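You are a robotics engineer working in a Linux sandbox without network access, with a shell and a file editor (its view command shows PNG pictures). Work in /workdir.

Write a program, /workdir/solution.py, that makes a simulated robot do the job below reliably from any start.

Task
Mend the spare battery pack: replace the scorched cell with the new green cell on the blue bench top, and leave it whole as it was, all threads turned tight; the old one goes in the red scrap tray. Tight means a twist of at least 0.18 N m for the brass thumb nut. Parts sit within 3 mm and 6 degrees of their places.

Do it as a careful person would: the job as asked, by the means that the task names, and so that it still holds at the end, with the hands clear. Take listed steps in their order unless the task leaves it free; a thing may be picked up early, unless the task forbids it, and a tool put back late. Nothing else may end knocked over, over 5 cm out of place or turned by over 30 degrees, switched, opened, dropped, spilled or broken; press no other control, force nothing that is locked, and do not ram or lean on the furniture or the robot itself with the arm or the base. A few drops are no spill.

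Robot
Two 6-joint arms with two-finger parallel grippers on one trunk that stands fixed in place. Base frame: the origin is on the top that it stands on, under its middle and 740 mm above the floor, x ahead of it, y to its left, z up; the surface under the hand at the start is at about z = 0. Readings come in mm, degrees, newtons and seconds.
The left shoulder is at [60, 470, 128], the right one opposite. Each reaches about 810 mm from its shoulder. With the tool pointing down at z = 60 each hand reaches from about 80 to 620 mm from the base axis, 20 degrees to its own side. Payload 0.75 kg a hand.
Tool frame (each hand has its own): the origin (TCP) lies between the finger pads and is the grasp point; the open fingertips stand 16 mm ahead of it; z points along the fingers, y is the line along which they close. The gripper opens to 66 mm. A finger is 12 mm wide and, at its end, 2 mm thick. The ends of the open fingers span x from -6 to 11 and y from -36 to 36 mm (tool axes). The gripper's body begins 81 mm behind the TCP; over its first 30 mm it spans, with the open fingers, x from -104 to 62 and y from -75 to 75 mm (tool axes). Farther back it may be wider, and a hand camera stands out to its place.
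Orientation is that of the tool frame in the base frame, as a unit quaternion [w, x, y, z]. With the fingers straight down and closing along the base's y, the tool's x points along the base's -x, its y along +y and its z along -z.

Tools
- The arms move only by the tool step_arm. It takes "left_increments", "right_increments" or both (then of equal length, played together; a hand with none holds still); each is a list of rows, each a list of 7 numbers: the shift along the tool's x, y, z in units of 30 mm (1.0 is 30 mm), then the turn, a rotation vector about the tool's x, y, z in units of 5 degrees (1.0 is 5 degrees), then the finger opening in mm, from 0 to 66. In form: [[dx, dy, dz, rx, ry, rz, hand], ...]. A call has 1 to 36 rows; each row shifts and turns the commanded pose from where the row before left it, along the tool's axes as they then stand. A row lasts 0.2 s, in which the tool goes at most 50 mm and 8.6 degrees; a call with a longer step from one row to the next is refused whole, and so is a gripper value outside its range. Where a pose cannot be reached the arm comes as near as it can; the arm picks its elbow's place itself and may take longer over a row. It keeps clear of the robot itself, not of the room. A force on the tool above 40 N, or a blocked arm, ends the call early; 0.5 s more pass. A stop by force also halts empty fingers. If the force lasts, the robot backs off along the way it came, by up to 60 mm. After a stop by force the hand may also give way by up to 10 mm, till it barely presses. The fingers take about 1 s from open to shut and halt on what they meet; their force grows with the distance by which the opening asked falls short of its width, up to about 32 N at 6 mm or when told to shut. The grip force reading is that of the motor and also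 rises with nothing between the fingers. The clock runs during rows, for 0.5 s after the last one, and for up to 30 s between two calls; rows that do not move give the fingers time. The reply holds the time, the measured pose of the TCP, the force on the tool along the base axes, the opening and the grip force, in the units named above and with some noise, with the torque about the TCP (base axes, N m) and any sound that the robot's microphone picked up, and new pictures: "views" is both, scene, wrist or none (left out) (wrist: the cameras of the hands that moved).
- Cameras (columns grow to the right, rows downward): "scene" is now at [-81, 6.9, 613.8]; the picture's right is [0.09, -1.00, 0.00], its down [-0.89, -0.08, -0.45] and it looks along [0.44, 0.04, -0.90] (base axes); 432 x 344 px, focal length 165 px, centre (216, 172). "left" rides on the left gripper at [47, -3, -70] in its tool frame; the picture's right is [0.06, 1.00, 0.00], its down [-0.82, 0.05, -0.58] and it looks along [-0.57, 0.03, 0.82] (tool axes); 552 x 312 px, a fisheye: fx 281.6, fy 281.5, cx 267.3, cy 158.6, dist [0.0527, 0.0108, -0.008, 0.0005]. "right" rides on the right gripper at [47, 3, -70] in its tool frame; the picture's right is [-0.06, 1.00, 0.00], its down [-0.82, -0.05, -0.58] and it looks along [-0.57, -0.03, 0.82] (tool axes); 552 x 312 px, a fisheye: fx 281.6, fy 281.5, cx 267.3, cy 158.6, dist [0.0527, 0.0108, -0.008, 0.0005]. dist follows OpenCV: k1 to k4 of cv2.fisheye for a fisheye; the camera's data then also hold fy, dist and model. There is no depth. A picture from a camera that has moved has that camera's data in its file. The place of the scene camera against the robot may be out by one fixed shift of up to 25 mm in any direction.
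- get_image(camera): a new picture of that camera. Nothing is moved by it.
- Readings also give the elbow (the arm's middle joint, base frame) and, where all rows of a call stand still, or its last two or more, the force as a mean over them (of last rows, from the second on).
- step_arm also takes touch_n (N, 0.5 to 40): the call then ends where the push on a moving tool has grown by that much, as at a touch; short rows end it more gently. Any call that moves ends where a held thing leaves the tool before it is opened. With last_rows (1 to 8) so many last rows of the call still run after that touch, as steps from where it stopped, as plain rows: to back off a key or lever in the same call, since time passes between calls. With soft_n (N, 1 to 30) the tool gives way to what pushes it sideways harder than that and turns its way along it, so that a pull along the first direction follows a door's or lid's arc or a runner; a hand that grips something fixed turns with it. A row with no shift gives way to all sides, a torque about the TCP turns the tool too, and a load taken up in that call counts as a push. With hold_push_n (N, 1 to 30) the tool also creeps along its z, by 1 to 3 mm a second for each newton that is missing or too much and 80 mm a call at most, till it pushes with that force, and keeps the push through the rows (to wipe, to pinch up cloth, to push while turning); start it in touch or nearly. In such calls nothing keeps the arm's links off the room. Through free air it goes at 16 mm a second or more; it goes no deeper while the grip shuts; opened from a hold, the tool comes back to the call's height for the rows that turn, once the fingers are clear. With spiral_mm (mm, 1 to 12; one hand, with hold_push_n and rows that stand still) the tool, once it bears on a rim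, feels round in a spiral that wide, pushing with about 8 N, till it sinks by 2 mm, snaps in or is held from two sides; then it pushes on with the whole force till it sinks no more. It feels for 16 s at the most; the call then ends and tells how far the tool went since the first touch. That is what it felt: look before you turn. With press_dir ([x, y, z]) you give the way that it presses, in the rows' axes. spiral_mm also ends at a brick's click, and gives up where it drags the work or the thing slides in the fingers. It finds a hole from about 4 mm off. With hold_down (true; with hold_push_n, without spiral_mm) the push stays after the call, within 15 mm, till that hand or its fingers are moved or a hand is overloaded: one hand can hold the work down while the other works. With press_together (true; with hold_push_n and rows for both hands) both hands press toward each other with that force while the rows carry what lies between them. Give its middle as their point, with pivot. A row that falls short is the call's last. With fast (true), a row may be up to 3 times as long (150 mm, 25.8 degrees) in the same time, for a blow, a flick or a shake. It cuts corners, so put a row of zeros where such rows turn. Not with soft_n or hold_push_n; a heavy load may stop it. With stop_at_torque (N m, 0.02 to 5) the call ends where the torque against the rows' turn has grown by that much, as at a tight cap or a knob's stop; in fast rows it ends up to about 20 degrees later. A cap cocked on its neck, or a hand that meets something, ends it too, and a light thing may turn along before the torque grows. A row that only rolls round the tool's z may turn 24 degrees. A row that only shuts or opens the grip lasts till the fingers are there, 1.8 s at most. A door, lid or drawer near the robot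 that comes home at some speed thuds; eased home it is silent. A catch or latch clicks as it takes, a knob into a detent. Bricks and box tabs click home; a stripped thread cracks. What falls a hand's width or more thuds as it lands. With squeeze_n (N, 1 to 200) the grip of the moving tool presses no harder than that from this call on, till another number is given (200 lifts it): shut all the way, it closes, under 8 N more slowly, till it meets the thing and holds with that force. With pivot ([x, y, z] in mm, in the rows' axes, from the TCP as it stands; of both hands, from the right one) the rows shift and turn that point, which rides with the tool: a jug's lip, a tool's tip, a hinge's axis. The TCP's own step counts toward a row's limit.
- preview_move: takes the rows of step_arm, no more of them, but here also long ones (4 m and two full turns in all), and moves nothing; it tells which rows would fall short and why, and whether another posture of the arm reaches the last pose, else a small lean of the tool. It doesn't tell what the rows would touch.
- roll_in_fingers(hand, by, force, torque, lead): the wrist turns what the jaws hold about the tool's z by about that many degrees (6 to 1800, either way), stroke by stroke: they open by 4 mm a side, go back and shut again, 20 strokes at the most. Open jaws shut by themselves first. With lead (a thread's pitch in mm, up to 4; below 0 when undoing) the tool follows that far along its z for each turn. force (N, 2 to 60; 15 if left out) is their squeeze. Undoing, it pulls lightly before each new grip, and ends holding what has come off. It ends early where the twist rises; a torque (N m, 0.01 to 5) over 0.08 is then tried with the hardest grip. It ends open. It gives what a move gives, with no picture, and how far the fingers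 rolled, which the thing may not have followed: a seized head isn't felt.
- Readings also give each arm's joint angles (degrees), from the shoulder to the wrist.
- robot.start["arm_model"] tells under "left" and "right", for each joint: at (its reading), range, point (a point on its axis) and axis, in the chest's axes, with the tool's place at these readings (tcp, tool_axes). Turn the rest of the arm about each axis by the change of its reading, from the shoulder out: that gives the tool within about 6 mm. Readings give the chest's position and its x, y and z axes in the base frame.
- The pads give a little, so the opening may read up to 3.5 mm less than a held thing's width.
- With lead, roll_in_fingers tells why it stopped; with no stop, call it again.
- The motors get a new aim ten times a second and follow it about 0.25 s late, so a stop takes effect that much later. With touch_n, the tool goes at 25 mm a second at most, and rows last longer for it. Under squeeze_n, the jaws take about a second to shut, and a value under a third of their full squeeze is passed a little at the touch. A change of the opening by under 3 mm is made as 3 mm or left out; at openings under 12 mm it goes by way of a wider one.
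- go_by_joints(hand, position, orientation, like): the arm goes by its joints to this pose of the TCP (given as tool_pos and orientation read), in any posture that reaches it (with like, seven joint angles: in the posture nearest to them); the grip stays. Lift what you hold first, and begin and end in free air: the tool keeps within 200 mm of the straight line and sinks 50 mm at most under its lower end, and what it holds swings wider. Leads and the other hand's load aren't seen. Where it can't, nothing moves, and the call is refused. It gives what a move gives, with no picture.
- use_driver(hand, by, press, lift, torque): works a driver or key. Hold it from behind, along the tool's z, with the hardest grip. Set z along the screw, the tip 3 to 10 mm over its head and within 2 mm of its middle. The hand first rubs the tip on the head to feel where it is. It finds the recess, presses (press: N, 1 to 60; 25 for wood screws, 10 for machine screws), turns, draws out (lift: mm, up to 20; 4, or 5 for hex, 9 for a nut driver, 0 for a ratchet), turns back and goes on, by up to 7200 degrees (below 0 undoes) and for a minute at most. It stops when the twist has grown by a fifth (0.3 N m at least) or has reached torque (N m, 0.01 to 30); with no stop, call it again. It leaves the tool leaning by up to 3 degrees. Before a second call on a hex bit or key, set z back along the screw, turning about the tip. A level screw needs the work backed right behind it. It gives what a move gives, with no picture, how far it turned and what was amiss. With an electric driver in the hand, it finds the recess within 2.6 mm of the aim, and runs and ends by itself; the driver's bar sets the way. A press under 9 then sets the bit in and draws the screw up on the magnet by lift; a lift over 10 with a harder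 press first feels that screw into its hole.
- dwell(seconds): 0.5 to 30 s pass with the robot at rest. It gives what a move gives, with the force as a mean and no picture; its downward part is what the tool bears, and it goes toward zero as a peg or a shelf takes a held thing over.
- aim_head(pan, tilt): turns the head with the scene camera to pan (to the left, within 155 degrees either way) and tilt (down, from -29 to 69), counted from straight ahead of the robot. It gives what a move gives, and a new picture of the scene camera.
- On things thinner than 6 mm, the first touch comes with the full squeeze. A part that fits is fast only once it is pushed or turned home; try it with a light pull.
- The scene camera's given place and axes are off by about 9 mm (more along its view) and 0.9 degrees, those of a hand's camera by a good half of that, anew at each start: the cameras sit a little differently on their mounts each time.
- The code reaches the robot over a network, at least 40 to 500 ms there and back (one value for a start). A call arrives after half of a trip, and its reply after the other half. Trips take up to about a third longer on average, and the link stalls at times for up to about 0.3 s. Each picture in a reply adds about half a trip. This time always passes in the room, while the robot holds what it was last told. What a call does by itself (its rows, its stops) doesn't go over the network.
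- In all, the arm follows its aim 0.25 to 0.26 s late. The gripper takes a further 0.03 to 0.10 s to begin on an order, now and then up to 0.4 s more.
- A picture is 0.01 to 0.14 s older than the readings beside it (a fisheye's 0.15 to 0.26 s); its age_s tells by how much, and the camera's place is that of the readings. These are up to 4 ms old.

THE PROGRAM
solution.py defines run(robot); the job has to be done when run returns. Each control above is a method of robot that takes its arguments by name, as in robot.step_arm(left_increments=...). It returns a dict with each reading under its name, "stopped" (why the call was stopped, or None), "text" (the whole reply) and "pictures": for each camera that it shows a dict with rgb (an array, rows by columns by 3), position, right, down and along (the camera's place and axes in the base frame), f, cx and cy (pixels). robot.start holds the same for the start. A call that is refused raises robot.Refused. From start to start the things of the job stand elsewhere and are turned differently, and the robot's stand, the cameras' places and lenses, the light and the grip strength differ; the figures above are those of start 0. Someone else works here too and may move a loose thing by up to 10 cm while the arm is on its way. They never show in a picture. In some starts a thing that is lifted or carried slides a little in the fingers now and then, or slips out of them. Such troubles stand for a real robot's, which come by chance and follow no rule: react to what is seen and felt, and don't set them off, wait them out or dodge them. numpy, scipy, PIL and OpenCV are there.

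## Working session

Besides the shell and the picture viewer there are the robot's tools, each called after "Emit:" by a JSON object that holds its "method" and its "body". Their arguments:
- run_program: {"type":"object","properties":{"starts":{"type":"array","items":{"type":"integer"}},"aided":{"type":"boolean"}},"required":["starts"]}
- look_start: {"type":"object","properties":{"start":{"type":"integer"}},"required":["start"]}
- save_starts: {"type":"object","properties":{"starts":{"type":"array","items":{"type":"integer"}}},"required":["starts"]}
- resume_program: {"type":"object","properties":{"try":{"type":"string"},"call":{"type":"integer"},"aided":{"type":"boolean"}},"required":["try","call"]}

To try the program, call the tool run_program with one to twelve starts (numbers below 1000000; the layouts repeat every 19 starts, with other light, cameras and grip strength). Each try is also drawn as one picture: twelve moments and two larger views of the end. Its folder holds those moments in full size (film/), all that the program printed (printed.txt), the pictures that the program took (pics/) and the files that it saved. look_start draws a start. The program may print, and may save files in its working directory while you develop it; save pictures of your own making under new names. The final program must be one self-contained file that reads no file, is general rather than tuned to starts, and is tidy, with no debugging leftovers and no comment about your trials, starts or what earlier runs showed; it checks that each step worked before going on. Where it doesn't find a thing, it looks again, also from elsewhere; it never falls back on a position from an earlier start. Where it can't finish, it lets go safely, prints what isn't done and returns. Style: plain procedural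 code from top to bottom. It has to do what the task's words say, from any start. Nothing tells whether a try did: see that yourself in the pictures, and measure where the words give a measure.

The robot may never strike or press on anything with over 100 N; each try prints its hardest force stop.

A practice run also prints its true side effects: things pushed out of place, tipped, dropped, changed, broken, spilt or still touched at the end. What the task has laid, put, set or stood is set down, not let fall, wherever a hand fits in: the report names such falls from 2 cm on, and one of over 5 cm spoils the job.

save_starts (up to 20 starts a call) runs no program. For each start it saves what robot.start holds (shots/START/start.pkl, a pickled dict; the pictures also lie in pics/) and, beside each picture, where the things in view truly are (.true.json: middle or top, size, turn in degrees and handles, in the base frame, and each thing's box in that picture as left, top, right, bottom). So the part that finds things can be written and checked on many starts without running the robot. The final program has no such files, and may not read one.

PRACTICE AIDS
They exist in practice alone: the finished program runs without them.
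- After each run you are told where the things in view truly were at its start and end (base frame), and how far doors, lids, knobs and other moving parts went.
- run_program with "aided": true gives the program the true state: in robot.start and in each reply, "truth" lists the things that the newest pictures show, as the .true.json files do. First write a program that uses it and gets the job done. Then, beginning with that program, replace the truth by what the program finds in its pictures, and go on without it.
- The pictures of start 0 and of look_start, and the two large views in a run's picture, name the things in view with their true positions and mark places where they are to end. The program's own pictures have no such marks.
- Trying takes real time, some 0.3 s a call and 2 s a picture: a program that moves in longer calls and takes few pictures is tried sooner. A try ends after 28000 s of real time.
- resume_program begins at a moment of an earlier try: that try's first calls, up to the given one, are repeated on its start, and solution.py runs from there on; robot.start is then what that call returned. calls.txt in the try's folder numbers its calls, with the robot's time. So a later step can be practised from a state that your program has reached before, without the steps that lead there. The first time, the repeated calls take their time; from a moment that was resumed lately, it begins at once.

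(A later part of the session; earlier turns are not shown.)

```bash
cd /workdir && sed -n 1060,1420p solution.py
```

```text
def dress_pack(job):
    """Give the pack the shape that it has with the parts now on it."""
    vacant = job.old.seat is not None and job.old.spot is None and job.new.spot is None
    shape = BASE + [disc(16, CUP_TOP, 83.4, x=x, weight=0.2) for x in SLOT_X if not vacant or x != job.old.seat[0, 3]]
    for name, part in job.parts.items():
        if part.spot is not None:
            shape = (BASE if name == "hood" else shape) + lifted(part.shape, SEAT[name], weight=0.25, loose=True)
    for nut in job.nuts:
        if nut.spot is not None:
            shape = shape + lifted(NUT, nut.spot[2, 3], nut.spot[0, 3], weight=0.5)
    job.pack.shape = shape
    jostled(job)


def key_points(thing):
    return np.array([(x, 0, 8) for x in STUD_X] if thing.turns == 180 else [(0, 0, 8)], float)


def lies(thing):
    return "cell" in thing.name and abs(thing.pose[2, 2]) < 0.7


def top_of(thing):
    return corners_of(thing.shape, thing.pose)[:, 2].max()


def tumble_of(thing):
    """The quarter or half turn about its length that leads from a part's top to the side that is now up."""
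    quarters = round(np.arctan2(thing.pose[2, 1], thing.pose[2, 2]) / (np.pi / 2)) if thing.name in TUMBLES else 0
    middle = flat(0, 0, max(b.top for b in thing.shape) / 2)
    return middle @ pose(turn=(-90 * quarters, 0, 0)) @ inv(middle)


def depth_in(shape, place, points):
    """How deep, all told, some points lie in a shape at a pose."""
    local, depth = placed(inv(place), points), 0.0
    for b in shape:
        beyond = np.maximum(abs(local[:, :2] - b.middle) - b.half + b.corner, 0)
        inside = np.minimum(b.corner - norm(beyond, axis=1), b.top - local[:, 2])
        depth += np.maximum(inside + 1, 0).sum()
    return depth


def intrusion(job, thing, points):
    """How deep some points reach into the trunk and into what else stands on the bench."""
    return depth_in(TRUNK, np.eye(4), points) + sum(
        depth_in(other.shape, other.pose, points) for other in (job.pack, job.tray, *job.parts.values(), *job.nuts)
        if other is not thing and other.spot is None and other.pose is not None)


def top_grip(name, yaw, pitch):
    """The tool's pose in a thing's axes when it holds it from above."""
    return tool_pose((0, 0, GRIPS[name].height), yaw, pitch) @ pose((-2.5, 0, 0))


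def grips_on(thing):
    """The tool's poses, in a thing's axes, in which it can take it as it now rests."""
    if lies(thing):
        return [flat(0, 0, 0, lean) @ flat(-5, 0) @ SIDE_GRIP for lean in range(-30, 31, 15)]
    any_way = thing.name == "nut" or thing.turns == 360 and thing.spot is None
    return [tumble_of(thing) @ top_grip(thing.name, yaw, pitch)
            for yaw in (range(0, 360, 15) if any_way else (0, 180))
            for pitch in {"hood": (10, 18), "nut": (0, 15)}.get(thing.name, (0, 10, 18))]


def best_grip(job, arm, thing, grips, places):
    """The grip that has room at the first of some places and that the arm reaches best at all of them."""
    fingers = [(x, side * (GRIPS[thing.name].opening / 2 + spread), z) for side in (-1, 1)
               for z, xs, spread in ((16, (-6, 11), 4), (-15, (-15, 17), 14), (-45, (-25, 22), 30)) for x in xs]

    def cost(grip):
        goal = places[0] @ grip
        strain = sum(strain_of(arm, raised(place @ grip, lift))
                     for place in places for lift in (0, SAFE_HEIGHT - place[2, 3]))
        if strain >= 1000:
            return strain
        hand = placed(goal, np.vstack([fingers, GRIPPER_BODY]))
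        unknown = np.clip(1 - map_values(job.leeway, hand) / 25, 0, 1)
        cramped = 3 * intrusion(job, thing, hand) + unknown.sum() + 5 * unknown[:len(fingers)].sum()
        failed = sum(8 * np.exp(-(norm(gap(goal, tried)) / 12) ** 2) for tried in thing.tried)
        return strain + cramped + failed + 0.05 * abs(joints_for(arm, goal)[5]) + 30 * norm(goal[:2, 2])

    return min(grips, key=cost)


def refresh(job, arm, thing, picture):
    """Update a thing's pose from a picture, by way of the pack if it sits there."""
    if thing.spot is None:
        return locate(arm, picture, thing)
    found = locate(arm, picture, job.pack)
    thing.pose = job.pack.pose @ thing.spot
    return found


def approach(job, arm, thing, choose_grip):
    """Bring the open hand round a thing, looking at it anew on the way."""
    for _ in range(6):
        if thing.spot is not None:
            thing.pose = job.pack.pose @ thing.spot
        grip = choose_grip()
        goal = thing.pose @ grip
        thing.tried.append(goal)
        clearance = top_of(thing) - goal[2, 3] + 26
        move_over(arm, raised(goal, clearance + 45))
        if not refresh(job, arm, thing, look(arm)):
            seek(arm, thing if thing.spot is None else job.pack)
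            continue
        if norm(gap(goal, thing.pose @ grip)) > 20:
            continue
        for _ in range(3):
            goal = thing.pose @ grip
            settle(arm, raised(goal, clearance), 1.5)
            if not refresh(job, arm, thing, look(arm)):
                break
            miss = norm(gap(goal, thing.pose @ grip)[:3])
            if miss < 2.5 and glide(arm, thing.pose @ grip) < 3:
                settle(arm, thing.pose @ grip, 0.8)
                thing.tried.clear()
                return
            if not 2.5 <= miss <= 10:
                break
        shift(arm, (0, 0, 40))
        jostled(job)
    raise Trouble(f"the hand does not get round the {thing.name}")


def close_on(arm, thing):
    opening = arm.opening
    set_opening(arm, 0.0, squeeze_n=200)
    if not holds(arm, thing.name):
        set_opening(arm, opening)
        return False
    arm.load, arm.hold, thing.level = thing, inv(tool_now(arm)) @ thing.pose, None
    return True


def look_past_load(arm):
    """Take a picture, see from it how a held thing sits, and mask that out."""
    picture = look(arm)
    if arm.load is not None:
        locate_load(arm, picture)
        mask_load(arm, picture)
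    return picture


def spun(hold, grip):
    """A hold on a round thing, with its turn about its own axis counted so that the hand has this grip."""
    return hold @ flat(0, 0, 0, -heading(grip @ hold))


def release(arm):
    """Let go of the load where it is and rise clear of it."""
    thing, arm.load = arm.load, None
    thing.pose = tool_now(arm) @ arm.hold
    set_opening(arm, GRIPS[thing.name].opening)
    shift(arm, (0, 0, top_of(thing) - tool_now(arm)[2, 3] + 70))


def pick(job, arm, thing):
    """Take a thing up and lift it clear; where the fingers meet something else, grip a little higher."""
    def choose_grip():
        places = [thing.pose, job.pack.pose @ thing.seat @ inv(tumble_of(thing))][:2 if thing.turns == 180 else 1]
        return pose(lift * thing.pose[2, :3]) @ best_grip(job, arm, thing, grips_on(thing), places)

    set_opening(arm, max(GRIPS[thing.name].opening, 56))
    for lift in (0, 2, 4):
        approach(job, arm, thing, choose_grip)
        if close_on(arm, thing):
            break
        shift(arm, (0, 0, 45))
    else:
        raise Trouble(f"the {thing.name} cannot be gripped")
    look_past_load(arm)
    on_pack, thing.spot = thing.spot is not None, None
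    if on_pack:
        dress_pack(job)
    shift(arm, (0, 0, STUD_TOP + 22 - thing.pose[2, 3] if on_pack else 30))
    look_past_load(arm)


def set_down(arm, place):
    """Lower the load onto a place and let go; False, with the load still held, if something is in the way."""
    move_over(arm, raised(place @ inv(arm.hold), 30))
    look_past_load(arm)
    if glide(arm, raised(place @ inv(arm.hold), -1.0), 8.0) > 7:
        shift(arm, (0, 0, 30))
        return False
    release(arm)
    return True


def park(job, arm):
    """Set the load down on a free piece of the bench."""
    thing = arm.load
    for _ in range(3):
        place = free_spot(job, arm)
        if set_down(arm, place):
            thing.level = thing.pose[2, 3]
            if not locate(arm, look(arm), thing):
                seek(arm, thing)
            return
        job.free &= norm(GRID - place[:2, 3], axis=2) > 60
    raise Trouble(f"the {thing.name} cannot be set down")


def sight_pack(job, arm, height, needed):
    """With the load in hand, look at the pack from over the load's seat till so many views bear out its place."""
    def cost(view):
        unknown = map_values(job.leeway, footprint(thing.shape, view @ arm.hold)) == 0
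        from_trunk = norm(placed(view, [(-104, 0, 0), (0, 0, 0)])[:, :2], axis=1).min()
        return strain_of(arm, view) + 5 * unknown.sum() - min(from_trunk, 150)

    thing = arm.load
    rolls, offset = {180: ((65, -65), (15, 0, 0)), 360: ((0, 70, -70), (-10, 0, -15)),
                     0: ((0, 70, -70), (30, 0, -25))}[thing.turns]
    for attempt in range(6):
        goal = raised(job.pack.pose @ thing.seat @ inv(arm.hold), height + 5 * attempt)
        views = sorted((pose(goal[:3, 3], rotation((0, 0, roll)) @ goal[:3, :3]) @ pose(offset)
                        @ pose((0, 80 * np.sign(roll) * (thing.name == "hood"), 0)) for roll in rolls), key=cost)
        move_over(arm, views[attempt % 2 if cost(views[1]) < cost(views[0]) + 40 else 0])
        fit = locate(arm, look_past_load(arm), job.pack)
        needed -= fit is not None and fit.tracked
        if not needed:
            return
    raise Trouble(f"the pack does not show beside the {thing.name}")


def lagging(arm, place):
    """How far the held thing, by a fresh picture, stays above a pose at its higher end."""
    look_past_load(arm)
    points = key_points(arm.load)
    return (placed(tool_now(arm) @ arm.hold, points) - placed(place, points))[:, 2].max()


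def lower_in(arm, place):
    """One try at lowering the load all the way onto a pose; False where it is held up."""
    def tool_at(height):
        return raised(place @ inv(arm.hold), height)

    entry, points = GRIPS[arm.load.name].entry, placed(arm.hold, key_points(arm.load))
    if (tool_now(arm) @ arm.hold)[2, 3] > place[2, 3] + entry + 30:
        settle(arm, tool_at(STUD_TOP + 6 - place[2, 3]), 1.2, points)
        if glide(arm, tool_at(entry + 8), 22.0) > 3:
            return False
        look_past_load(arm)
    settle(arm, tool_at(entry + 3), 0.55, points)
    for height in (entry - 5, 0) if entry > 5 else (0,):
        glide(arm, tool_at(height - 1))
        if lagging(arm, raised(place, height)) > min(2.2, entry / 3.6):
            return False
    return True


def sits_right(job, arm, thing):
    """Does a picture show the part on its seat? The pack is dressed to match."""
    thing.spot, last_seen = thing.seat, thing.pose
    dress_pack(job)
    for roll in (None, 40, -50):
        if roll:
            move_over(arm, viewpoint(arm, last_seen[:3, 3], roll, (-30, 0), 230))
        picture = look(arm)
        if refresh(job, arm, thing, picture):
            seat = thing.pose
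            if locate(arm, picture, thing, 0):
                offsets = placed(thing.pose, key_points(thing)) - placed(seat, key_points(thing))
                if norm(offsets, axis=1).max() < 3:
                    return True
    thing.spot, thing.pose = None, last_seen
    dress_pack(job)
    return False


def insert(job, arm):
    """Put the held part onto its seat in the pack, feeling for the way in, and let go."""
    thing, seat = arm.load, arm.load.seat
    if thing.turns != 180:
        grips = [inv(spun(arm.hold, top_grip(thing.name, yaw, 0)))
                 for yaw in range(0, 360, 15 if thing.name == "nut" else 180)]
        arm.hold = inv(best_grip(job, arm, thing, grips, [job.pack.pose @ seat]))
    hold, over = arm.hold, STUD_TOP + 16 - seat[2, 3]
    for number, (along, across, yaw) in enumerate(FEELS):
        sight_pack(job, arm, over + 10, 1 if thing.turns == 180 and number == 0 else 2)
        travel(arm, raised(job.pack.pose @ seat @ inv(arm.hold), over))
        look_past_load(arm)
        if lower_in(arm, job.pack.pose @ seat @ flat(along, across, 0, yaw)):
            break
        shift(arm, (0, 0, seat[2, 3] + over - (tool_now(arm) @ arm.hold)[2, 3]), 10.0)
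        look_past_load(arm)
        jostled(job)
        if norm(gap(hold, arm.hold)[3:]) > 9:
            raise Trouble(f"the {thing.name} has swung in the fingers")
    else:
        raise Trouble(f"the {thing.name} does not go onto its seat")
    release(arm)
    if not sits_right(job, arm, thing):
        arm.lost = thing
        raise Trouble(f"the {thing.name} does not sit right")


def locate_offered(arm, thing):
    """Update the pose of a thing that the other hand holds out, which may read it a centimetre off."""
    picture = look(arm)
    fits = [fit_thing(arm, picture, thing, thing.pose @ pose(step)) for step in product((0, -8, 8), repeat=3)]
    fit = max(fits, key=lambda f: f.support)
    if fit.share > 0.55:
        thing.pose = camera_of(arm, picture) @ fit.relative
    return fit.share > 0.55


def hand_over(giver, taker, meeting, grip):
    """One hand holds its load out at a pose over the middle of the bench, and the other takes it with a grip."""
    thing = giver.load
    opening = min(GRIPS[thing.name].opening + 12.0, 66.0)
    set_opening(taker, opening)
    move_over(taker, meeting @ grip @ pose((0, 0, -130)))
    move_over(giver, meeting @ inv(giver.hold))
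    for standoff in (70, 95, 55, 80):
        look_past_load(giver)
        seen = Record(**{**vars(thing), "pose": tool_now(giver) @ giver.hold, "doubt": np.array([4, 4, 3, 1, 1, 1])})
        for distance in (standoff, 36):
            settle(taker, seen.pose @ grip @ pose((0, 0, -distance)), 2.0)
            shown = locate_offered(taker, seen)
        thing.pose = seen.pose
        if shown and glide(taker, thing.pose @ grip) < 3 and close_on(taker, thing):
            giver.load = None
            set_opening(giver, opening)
            shift(giver, -110 * tool_now(giver)[:3, 2], 25.0)
            look_past_load(taker)
            go_home(giver)
            return
        shift(taker, -45 * tool_now(taker)[:3, 2])
    raise Trouble(f"the {taker.name} hand does not get hold of the {thing.name}")


# ------------------------------------------------------------------ the thumb nuts

def nut_arm(job, nut):
    point = (job.pack.pose @ nut.seat)[:3, 3]
    left, right = radius_of(job.left, point), radius_of(job.right, point)
    return job.left if left < 480 or left < right else job.right


def rolled_grip(arm, nut, roll):
    """The grip on a nut's axis at which the last joint is turned by about roll, anticlockwise from above."""
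    yaw = bearing(arm, nut.pose[:3, 3]) + roll - arm.spin * arm.errors[5] - heading(nut.pose)
    return tool_pose((0, 0, GRIPS["nut"].height), yaw)


def roll_range(arm, nut):
    """The widest span of the last joint over which the gripper's body keeps clear of the trunk."""
    rolls = np.arange(-155, 156, 5.0)
    trunk = np.array([inv(nut.pose @ rolled_grip(arm, nut, roll))[:2, 3] for roll in rolls])
    clear = norm(trunk - np.clip(trunk, (-90, -55), (50, 55)), axis=1) > 40
    ends = np.flatnonzero(np.diff(np.r_[False, clear, False])).reshape(-1, 2)
    if not len(ends):
        raise Trouble("a nut is too near the robot's trunk")
    first, last = ends[np.diff(ends).argmax()]
    return rolls[first], rolls[last - 1]


def nut_height(job, arm, nut):
```

```bash
cd /workdir && sed -n 1420,1830p solution.py
```

```text
def nut_height(job, arm, nut):
    """Rise off a nut and measure how high it sits on its stud, where the lines of sight from two sides cross."""
    low, high = roll_range(arm, nut)
    shift(arm, (0, 0, 32))
    feet, slopes = [], []
    for roll in np.clip((low + high) / 2 + np.array([-85, 85]), low, high):
        travel(arm, raised(nut.pose @ rolled_grip(arm, nut, roll), 32) @ pose((10, 0, 0)))
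        picture = look(arm)
        if not refresh(job, arm, nut, picture):
            seek(arm, job.pack)
            raise Trouble("the pack was lost from sight")
        if not locate(arm, picture, nut, 15):
            nut.spot, arm.lost = None, nut
            dress_pack(job)
            raise Trouble("a nut does not show on its stud")
        top, eye = placed(inv(job.pack.pose), [placed(nut.pose, (0, 0, 16)), camera_of(arm, picture)[:3, 3]])
        slopes.append((eye - top)[:2] / (eye - top)[2])
        feet.append(top[:2] - slopes[-1] * (top[2] - 16))
    apart = slopes[0] - slopes[1]
    height = (feet[1] - feet[0]) @ apart / (apart @ apart)
    nut.spot = raised(nut.seat, np.clip(height, SEAT["nut"], NUT_REST) - NUT_REST)
    dress_pack(job)
    return height


def turn_nut(job, arm, nut, turns):
    """Turn a nut stroke by stroke, down the stud if turns > 0; True once the twist rises on the way down."""
    set_opening(arm, 56.0)
    approach(job, arm, nut, lambda: rolled_grip(arm, nut, roll_range(arm, nut)[int(turns > 0)]))
    stroke = np.sign(turns) * np.ptp(roll_range(arm, nut))
    for _ in range(int(np.ceil(360 * turns / stroke))):
        set_opening(arm, 0.0, squeeze_n=25)
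        if not holds(arm, "nut"):
            set_opening(arm, 42.0)
            return False
        play(arm, roll_rows(arm, stroke), **({"stop_at_torque": 0.1} if turns > 0 else {}))
        if arm.stopped:
            set_opening(arm, 38.0)
            return turns > 0
        sink = nut.spot[2, 3] - np.clip(nut.spot[2, 3] - stroke / 360, SEAT["nut"], NUT_REST)
        nut.spot, arm.opening = raised(nut.spot, -sink), 38.0
        play(arm, still(arm) + [[0, 0, sink / 30, 0, 0, 0, arm.opening]] + roll_rows(arm, -stroke))
        arm.aim = arm.joints if arm.stopped else reach_for(
            arm, raised(forward(arm, arm.aim + arm.errors[:6]), -sink))
    return False


def unscrew(job, arm, nut):
    for _ in range(4):
        turn_nut(job, arm, nut, nut.spot[2, 3] - NUT_REST - 0.7)
        dress_pack(job)
        if nut_height(job, arm, nut) > NUT_REST - 1.3:
            return
    raise Trouble("a nut does not come undone")


def tighten(job, arm, nut):
    """Twist a seated nut in small steps, with the hardest grip, until the readings show it tight."""
    set_opening(arm, 56.0)
    approach(job, arm, nut, lambda: rolled_grip(arm, nut, np.dot(roll_range(arm, nut), (0.3, 0.7))))
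    set_opening(arm, 0.0, squeeze_n=200)
    twists, tight = [], False
    while holds(arm, "nut") and len(twists) < 20 and not tight:
        arm.aim = arm.aim + (0, 0, 0, 0, 0, 3 * arm.spin)
        play(arm, roll_rows(arm, 3) + still(arm, 3))
        twists.append(-arm.twist)
        tight = len(twists) > 3 and (np.mean(twists[-2:]) > 0.27 or sum(twists[-5:]) / 5 > 0.22)
    set_opening(arm, 38.0)
    shift(arm, (0, 0, 45))
    return tight


def screw_down(job, arm, nut):
    for _ in range(6):
        stuck = turn_nut(job, arm, nut, nut.spot[2, 3] - SEAT["nut"] + 2.0)
        dress_pack(job)
        if nut_height(job, arm, nut) < SEAT["nut"] + 2 and stuck and tighten(job, arm, nut):
            return
    raise Trouble("a nut does not turn tight")


# ------------------------------------------------------------------ the cells
# A cell's z points along it, to the end that is up in the pack.

CELL_MEETING = pose((200, 30, 200), (-45, 0, 0)) @ flat(0, 0, -CELL_LENGTH / 2, 90)


def read_slots(job):
    """Find the scorched cell's slot and, from its neighbours, whether the red end belongs up there."""
    arm, pack = use(job, job.left), job.pack
    ring = np.array([placed(flat(0, 0, 83.6, yaw), (10.5, 0, 0)) for yaw in range(0, 360, 12)])
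    votes = {colour: np.zeros(4) for colour in ("red", "dark", "seen")}
    for roll, offset in ((0, (-20, 0)), (60, (-20, 0)), (-60, (-40, 0)), (110, (0, 0)), (-110, (0, 0))):
        view = viewpoint(arm, placed(pack.pose, (0, 0, 80)), roll, offset, 235)
        if strain_of(arm, view) > 15:
            continue
        move_over(arm, view)
        picture = look(arm)
        if not locate(arm, picture, pack):
            continue
        for k, x in enumerate(SLOT_X):
            pixels = project(picture, placed(inv(camera_of(arm, picture)) @ pack.pose, ring + (x, 0, 0)))
            red = colour_votes(picture, "red", pixels) > 0.5
            dull = sample(picture.rgb, pixels).max(2) < 65
            clear = sample(picture.clear, pixels) > 0.99
            votes["red"][k] += (red & ~dull).sum()
            votes["dark"][k] += (dull & clear).sum()
            votes["seen"][k] += clear.sum()
        if votes["seen"].min() >= 20:
            dark, red = votes["dark"] / votes["seen"], votes["red"] / votes["seen"]
            slot = int(dark.argmax())
            same = np.array([(k - slot) % 2 == 0 for k in range(4) if k != slot])
            says_up = (np.delete(red, slot) > 0.4) == same
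            if dark[slot] > 0.6 and np.delete(dark, slot).max() < 0.4 and len(set(says_up)) == 1:
                return slot, bool(says_up[0])
    raise Trouble("the scorched cell cannot be told from the others")


def fetch_cell(job, cell, arm):
    """Get a cell into one hand: the left takes it standing, the right lying, and they pass it on if need be."""
    first = use(job, job.right if lies(cell) else job.left)
    pick(job, first, cell)
    if first is not arm:
        grips = {"left": flat(0, 0, 0, 90 - heading(job.cell_grip)) @ job.cell_grip, "right": SIDE_GRIP}
        first.hold = spun(first.hold, grips[first.name])
        hand_over(first, arm, CELL_MEETING, grips[arm.name])


def tray_place(arm, tray):
    """The held cell's pose on the tray's floor that the arm reaches best, leaning the hand if it must."""
    def cost(option):
        goal = place_for(*option) @ inv(arm.hold)
        strain = strain_of(arm, goal) + strain_of(arm, raised(goal, SAFE_HEIGHT))
        return strain + 0.5 * abs(option[1]) + (0.05 * abs(joints_for(arm, goal)[5]) if strain < 1000 else 0)

    def place_for(yaw, lean):
        return tray.pose @ flat(0, 0, TRAY_FLOOR + 18 + 0.2 * abs(lean), yaw) @ LYING @ flat(0, 0, 0, lean)

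    return place_for(*min(((yaw, lean) for yaw in range(0, 360, 30) for lean in (0, -14, 14, -28, 28)), key=cost))


def over_tray(job):
    middle = placed(inv(job.tray.pose) @ job.old.pose, (0, 0, CELL_LENGTH / 2))
    return (abs(middle) < (*TRAY[0].half, 42)).all()


def shows_in_tray(arm, tray):
    """Does a picture show a patch as large as half a cell in the red of the tray?"""
    inside = np.mgrid[-52:53:2, -42:43:2, 20:21].reshape(3, -1).T
    for roll in (None, 40, -50):
        if roll:
            move_over(arm, viewpoint(arm, tray.pose[:3, 3], roll, (-30, 0), 200))
        picture = look(arm)
        if locate(arm, picture, tray):
            pixels = project(picture, placed(inv(camera_of(arm, picture)) @ tray.pose, inside))
            if 4 * (colour_votes(picture, "red", pixels) < -0.5).sum() > 800:
                return True
    return False


def lay_in_tray(job, arm):
    cell, tray = arm.load, job.tray
    for _ in range(5):
        before, place = tray.pose, tray_place(arm, tray)
        move_over(arm, raised(place @ inv(arm.hold), 80))
        if not locate(arm, look_past_load(arm), tray):
            seek(arm, tray)
        elif norm(gap(before, tray.pose)[:2]) < 15 and set_down(arm, flat(*gap(before, tray.pose)[:2]) @ place):
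            break
    else:
        raise Trouble("the old cell cannot be laid in the scrap tray")
    shift(arm, (0, 0, 30))
    if not shows_in_tray(arm, tray):
        arm.lost = cell
        raise Trouble("the old cell does not show in the scrap tray")


def find_scorched_cell(job):
    slot, red_up = read_slots(job)
    old = job.old
    old.spot = old.seat = job.new.seat = flat(SLOT_X[slot], 0, SEAT["cell"])
    old.pose = job.pack.pose @ old.spot
    job.cell_grip = best_grip(job, job.left, old, grips_on(old), [old.pose])
    if not red_up:
        job.new.shape = [Record(**{**vars(b), "bottom": CELL_LENGTH - b.top, "top": CELL_LENGTH - b.bottom})
                         for b in NEW_CELL]
    seek(use(job, job.right), job.tray, flat(250, -200))


def scrap_old_cell(job):
    if not over_tray(job):
        fetch_cell(job, job.old, job.right)
        lay_in_tray(job, job.right)


def fit_new_cell(job):
    if job.new.pose is None:
        seek(use(job, job.right), job.new, flat(200, -150, CRADLE_HEIGHT) @ LYING)
    if job.new.spot is None:
        fetch_cell(job, job.new, job.left)
        insert(job, job.left)


# ------------------------------------------------------------------ when something falls

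FLAT_LEVELS, ODD_LEVELS = (0, SEAT["nut"]), (14, 28, 48, 70, 88)
PART_MEETING = pose((200, 40, 235), (-45, 0, 0)) @ flat(0, 0, 0, -90)
END_GRIP = tool_pose((88, 0, 6), 180, 90) @ pose((-2.5, 0, 0))


def fit_across(arm, pictures, thing, place, rests_flat):
    """Fit a pose to several pictures in turn; gives how many agree, their merit and the pose."""
    upright = np.kron(np.eye(2), place[:3, :3])
    doubt = upright.T @ np.diag([8.0, 8, 2.5, 1, 1, 7] if rests_flat else [8.0, 8, 7, 7, 7, 7]) ** 2 @ upright
    state, merits = np.zeros(6), []
    for picture in pictures:
        relative = inv(camera_of(arm, picture)) @ place
        fit = fit_edges(picture, lambda eye: visible_edges(thing.shape, eye), lambda step: nudged(relative, step),
                        state, doubt + np.diag([1, 1, 1, 0.3, 0.3, 0.3]), reaches=WIDE_REACHES)
        if rated(picture, thing.shape, fit, nudged(relative, fit.state)).good:
            state, doubt = fit.state, fit.covariance
            merits.append(fit.merit)
    return len(merits), sum(merits), nudged(place, state)


def over_pack(job, point, margin):
    return (abs(placed(inv(job.pack.pose), point)[:2]) < BASE[0].half + margin).all()


def look_below(job, arm, thing):
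    """Look from three sides for a thing under the place where it was lost, on the bench or on the pack."""
    below, pictures, found = flat(*thing.pose[:2, 3], 0, heading(thing.pose)), [], []
    for roll, offset in ((0, (-70, 0)), (75, (-20, -70)), (-75, (-20, 70))):
        view = viewpoint(arm, placed(below, (0, 0, 40)), roll, offset, 270)
        if strain_of(arm, view) < 15:
            move_over(arm, view)
            pictures.append(look(arm))
    levels = FLAT_LEVELS + (() if thing.name == "nut" else ODD_LEVELS)
    middle = (0, 0, max(b.top for b in thing.shape) - 6)
    for first, rest, level in product(range(len(pictures)), rests_of(thing), levels):
        if level and not over_pack(job, below[:3, 3], 130):
            continue
        picture, others = pictures[first], pictures[first:] + pictures[:first]
        for place in search(picture, camera_of(arm, picture), thing, raised(below @ rest, level), 160, 2):
            count, merit, place = fit_across(arm, others, thing, place, level in FLAT_LEVELS)
            supported = not level or over_pack(job, placed(place, middle), 10)
            if count >= 2 and supported and depth_in(job.pack.shape, job.pack.pose, placed(place, [middle])) < 4:
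                away = norm(gap(below, place)[:2])
                found.append((merit / (1 + away / 100), place, None if level else max(place[2, 3], rest[2, 3])))
    if found:
        _, thing.pose, thing.level = max(found, key=lambda entry: entry[0])
    return bool(found)


def over_seat(job, thing, limit):
    points = key_points(thing)
    offsets = placed(thing.pose, points) - placed(job.pack.pose @ thing.seat, points)
    return norm(offsets[:, :2], axis=1).max() < limit


def find_lost(job, arm):
    """Find where a thing has come to rest that fell from a hand: on its seat, on the pack or on the bench."""
    thing = arm.lost
    set_opening(use(job, arm), 66.0)
    shift(arm, (0, 0, max(top_of(thing) + 60 - tool_now(arm)[2, 3], 1)))
    if not (over_seat(job, thing, 15) and sits_right(job, arm, thing)):
        if not look_below(job, arm, thing):
            around = flat(*thing.pose[:2, 3], 0, heading(thing.pose)) @ rests_of(thing)[0]
            thing.level = around[2, 3]
            seek(arm, thing, around)
        elif over_seat(job, thing, 7) and not sits_right(job, arm, thing) and thing.name == "nut":
            thing.spot = thing.seat
            dress_pack(job)
    arm.lost = None


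def set_upright(job, part):
    """Turn a part that has tumbled: the right hand holds it by an end while the left changes its grip."""
    pick(job, use(job, job.left), part)
    ends = flat(0, 0, 0, 180 * (job.left.hold[0, 0] > 0))
    hand_over(job.left, job.right, PART_MEETING @ ends @ inv(tumble_of(part)), ends @ END_GRIP)
    hand_over(job.right, job.left, PART_MEETING @ ends, ends @ top_grip(part.name, 0, 0))
    park(job, use(job, job.left))


def take_stock(job):
    """Set down what is held, find what has fallen and right what has tumbled."""
    for arm in (job.left, job.right):
        if arm.load is not None:
            park(job, use(job, arm))
            seek(arm, job.pack)
        if arm.lost is not None:
            find_lost(job, arm)
    for part in job.parts.values():
        if part.spot is None and part.pose[2, 2] < 0.3:
            set_upright(job, part)


# ------------------------------------------------------------------ the job

def new_job(robot):
    job = Record(left=new_arm(robot, "left"), right=new_arm(robot, "right"), free=np.zeros(GRID.shape[:2], bool),
                 pack=new_thing("pack", BASE, 180, level=0), tray=new_thing("scrap tray", TRAY, 180, level=0),
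                 old=new_thing("old cell", OLD_CELL, 360),
                 new=new_thing("new cell", NEW_CELL, 360, level=CRADLE_HEIGHT),
                 nuts=[new_thing("nut", NUT, 0, flat(x, 0, NUT_REST)) for x in STUD_X],
                 parts={name: new_thing(name, shape, 180, flat(0, 0, SEAT[name]))
                        for name, shape in (("spacer", SPACER), ("board", BOARD), ("hood", HOOD))})
    job.pack.doubt = np.array([8, 8, 0.3, 0.15, 0.15, 4])
    for nut in job.nuts:
        nut.spot = raised(nut.seat, SEAT["nut"] - NUT_REST)
    dress_pack(job)
    return job


def look_round(job):
    """Calibrate both arms; turning the right one's first joint makes them agree on where the pack is."""
    go_home(job.right)
    survey(job, job.left)
    go_home(job.left)
    agreed = job.pack.pose
    survey(job, job.right)
    swing = bearing(job.right, agreed[:3, 3]) - bearing(job.right, job.pack.pose[:3, 3])
    if norm(gap(agreed, job.pack.pose)[:2]) < 25:
        job.right.errors[0] += swing * job.right.axes[0, 2]
        job.pack.pose, job.pack.watcher = agreed, None
    for thing in [*job.parts.values(), *job.nuts]:
        thing.pose = job.pack.pose @ thing.spot


def take_off_nut(job, nut):
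    arm = use(job, nut_arm(job, nut))
    if nut.spot is not None:
        unscrew(job, arm, nut)
    pick(job, arm, nut)
    park(job, arm)


def take_off(job, part):
    pick(job, use(job, job.left), part)
    park(job, job.left)


def put_back(job, part):
    if part.spot is None:
        pick(job, use(job, job.left), part)
        insert(job, job.left)


def put_back_nut(job, nut):
    if nut.spot is None:
        arm = use(job, min((job.left, job.right), key=lambda arm: radius_of(arm, nut.pose[:3, 3])))
        pick(job, arm, nut)
        insert(job, arm)
    screw_down(job, use(job, nut_arm(job, nut)), nut)


def steps_of(job):
    parts = job.parts
    return [("look round", look_round, ()),
            *(("take off a nut", take_off_nut, (nut,)) for nut in job.nuts),
            *((f"take off the {name}", take_off, (parts[name],)) for name in ("hood", "board", "spacer")),
            ("find the scorched cell and the tray", find_scorched_cell, ()),
            ("scrap the old cell", scrap_old_cell, ()),
            ("fit the new cell", fit_new_cell, ()),
            *((f"put back the {name}", put_back, (parts[name],)) for name in ("spacer", "board", "hood")),
            *(("screw on a nut", put_back_nut, (nut,)) for nut in job.nuts)]


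def persist(job, step, things):
    """Do a step; after a slip or a hitch, take stock and begin it again."""
    for tries_left in reversed(range(6)):
        try:
            take_stock(job)
            return step(job, *things)
        except Trouble as trouble:
            if not tries_left:
                raise
            print(f"Trying again: {trouble}.")


def let_go(job):
    """Set down whatever is held and draw the hands back."""
    for arm in (job.left, job.right):
        try:
            if arm.load is not None:
                park(job, use(job, arm))
            set_opening(arm, 66.0)
            go_home(arm)
        except (Trouble, arm.robot.Refused) as trouble:
            print(f"The {arm.name} hand is not clear: {trouble}.")


def run(robot):
    job = new_job(robot)
    steps = steps_of(job)
    for number, (_, step, things) in enumerate(steps):
        try:
            persist(job, step, things)
        except (Trouble, robot.Refused) as trouble:
            print(f"Stopped: {trouble}. Not done: {', '.join(name for name, _, _ in steps[number:])}.")
            break
    else:
        print("The pack is mended.")
    let_go(job)
```

```bash
cd /workdir && cp solution.py dev/final_033.py && md5sum solution.py && grep -n "truth\|open(\|pickle\|import " solution.py
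```

```text
e0ed1453a628e125264c42dff9f89c2d  solution.py
7:from itertools import product
8:from types import SimpleNamespace as Record
10:import cv2
11:import numpy as np
12:from numpy.linalg import inv, norm
13:from scipy.linalg import block_diag
14:from scipy.spatial.transform import Rotation
```

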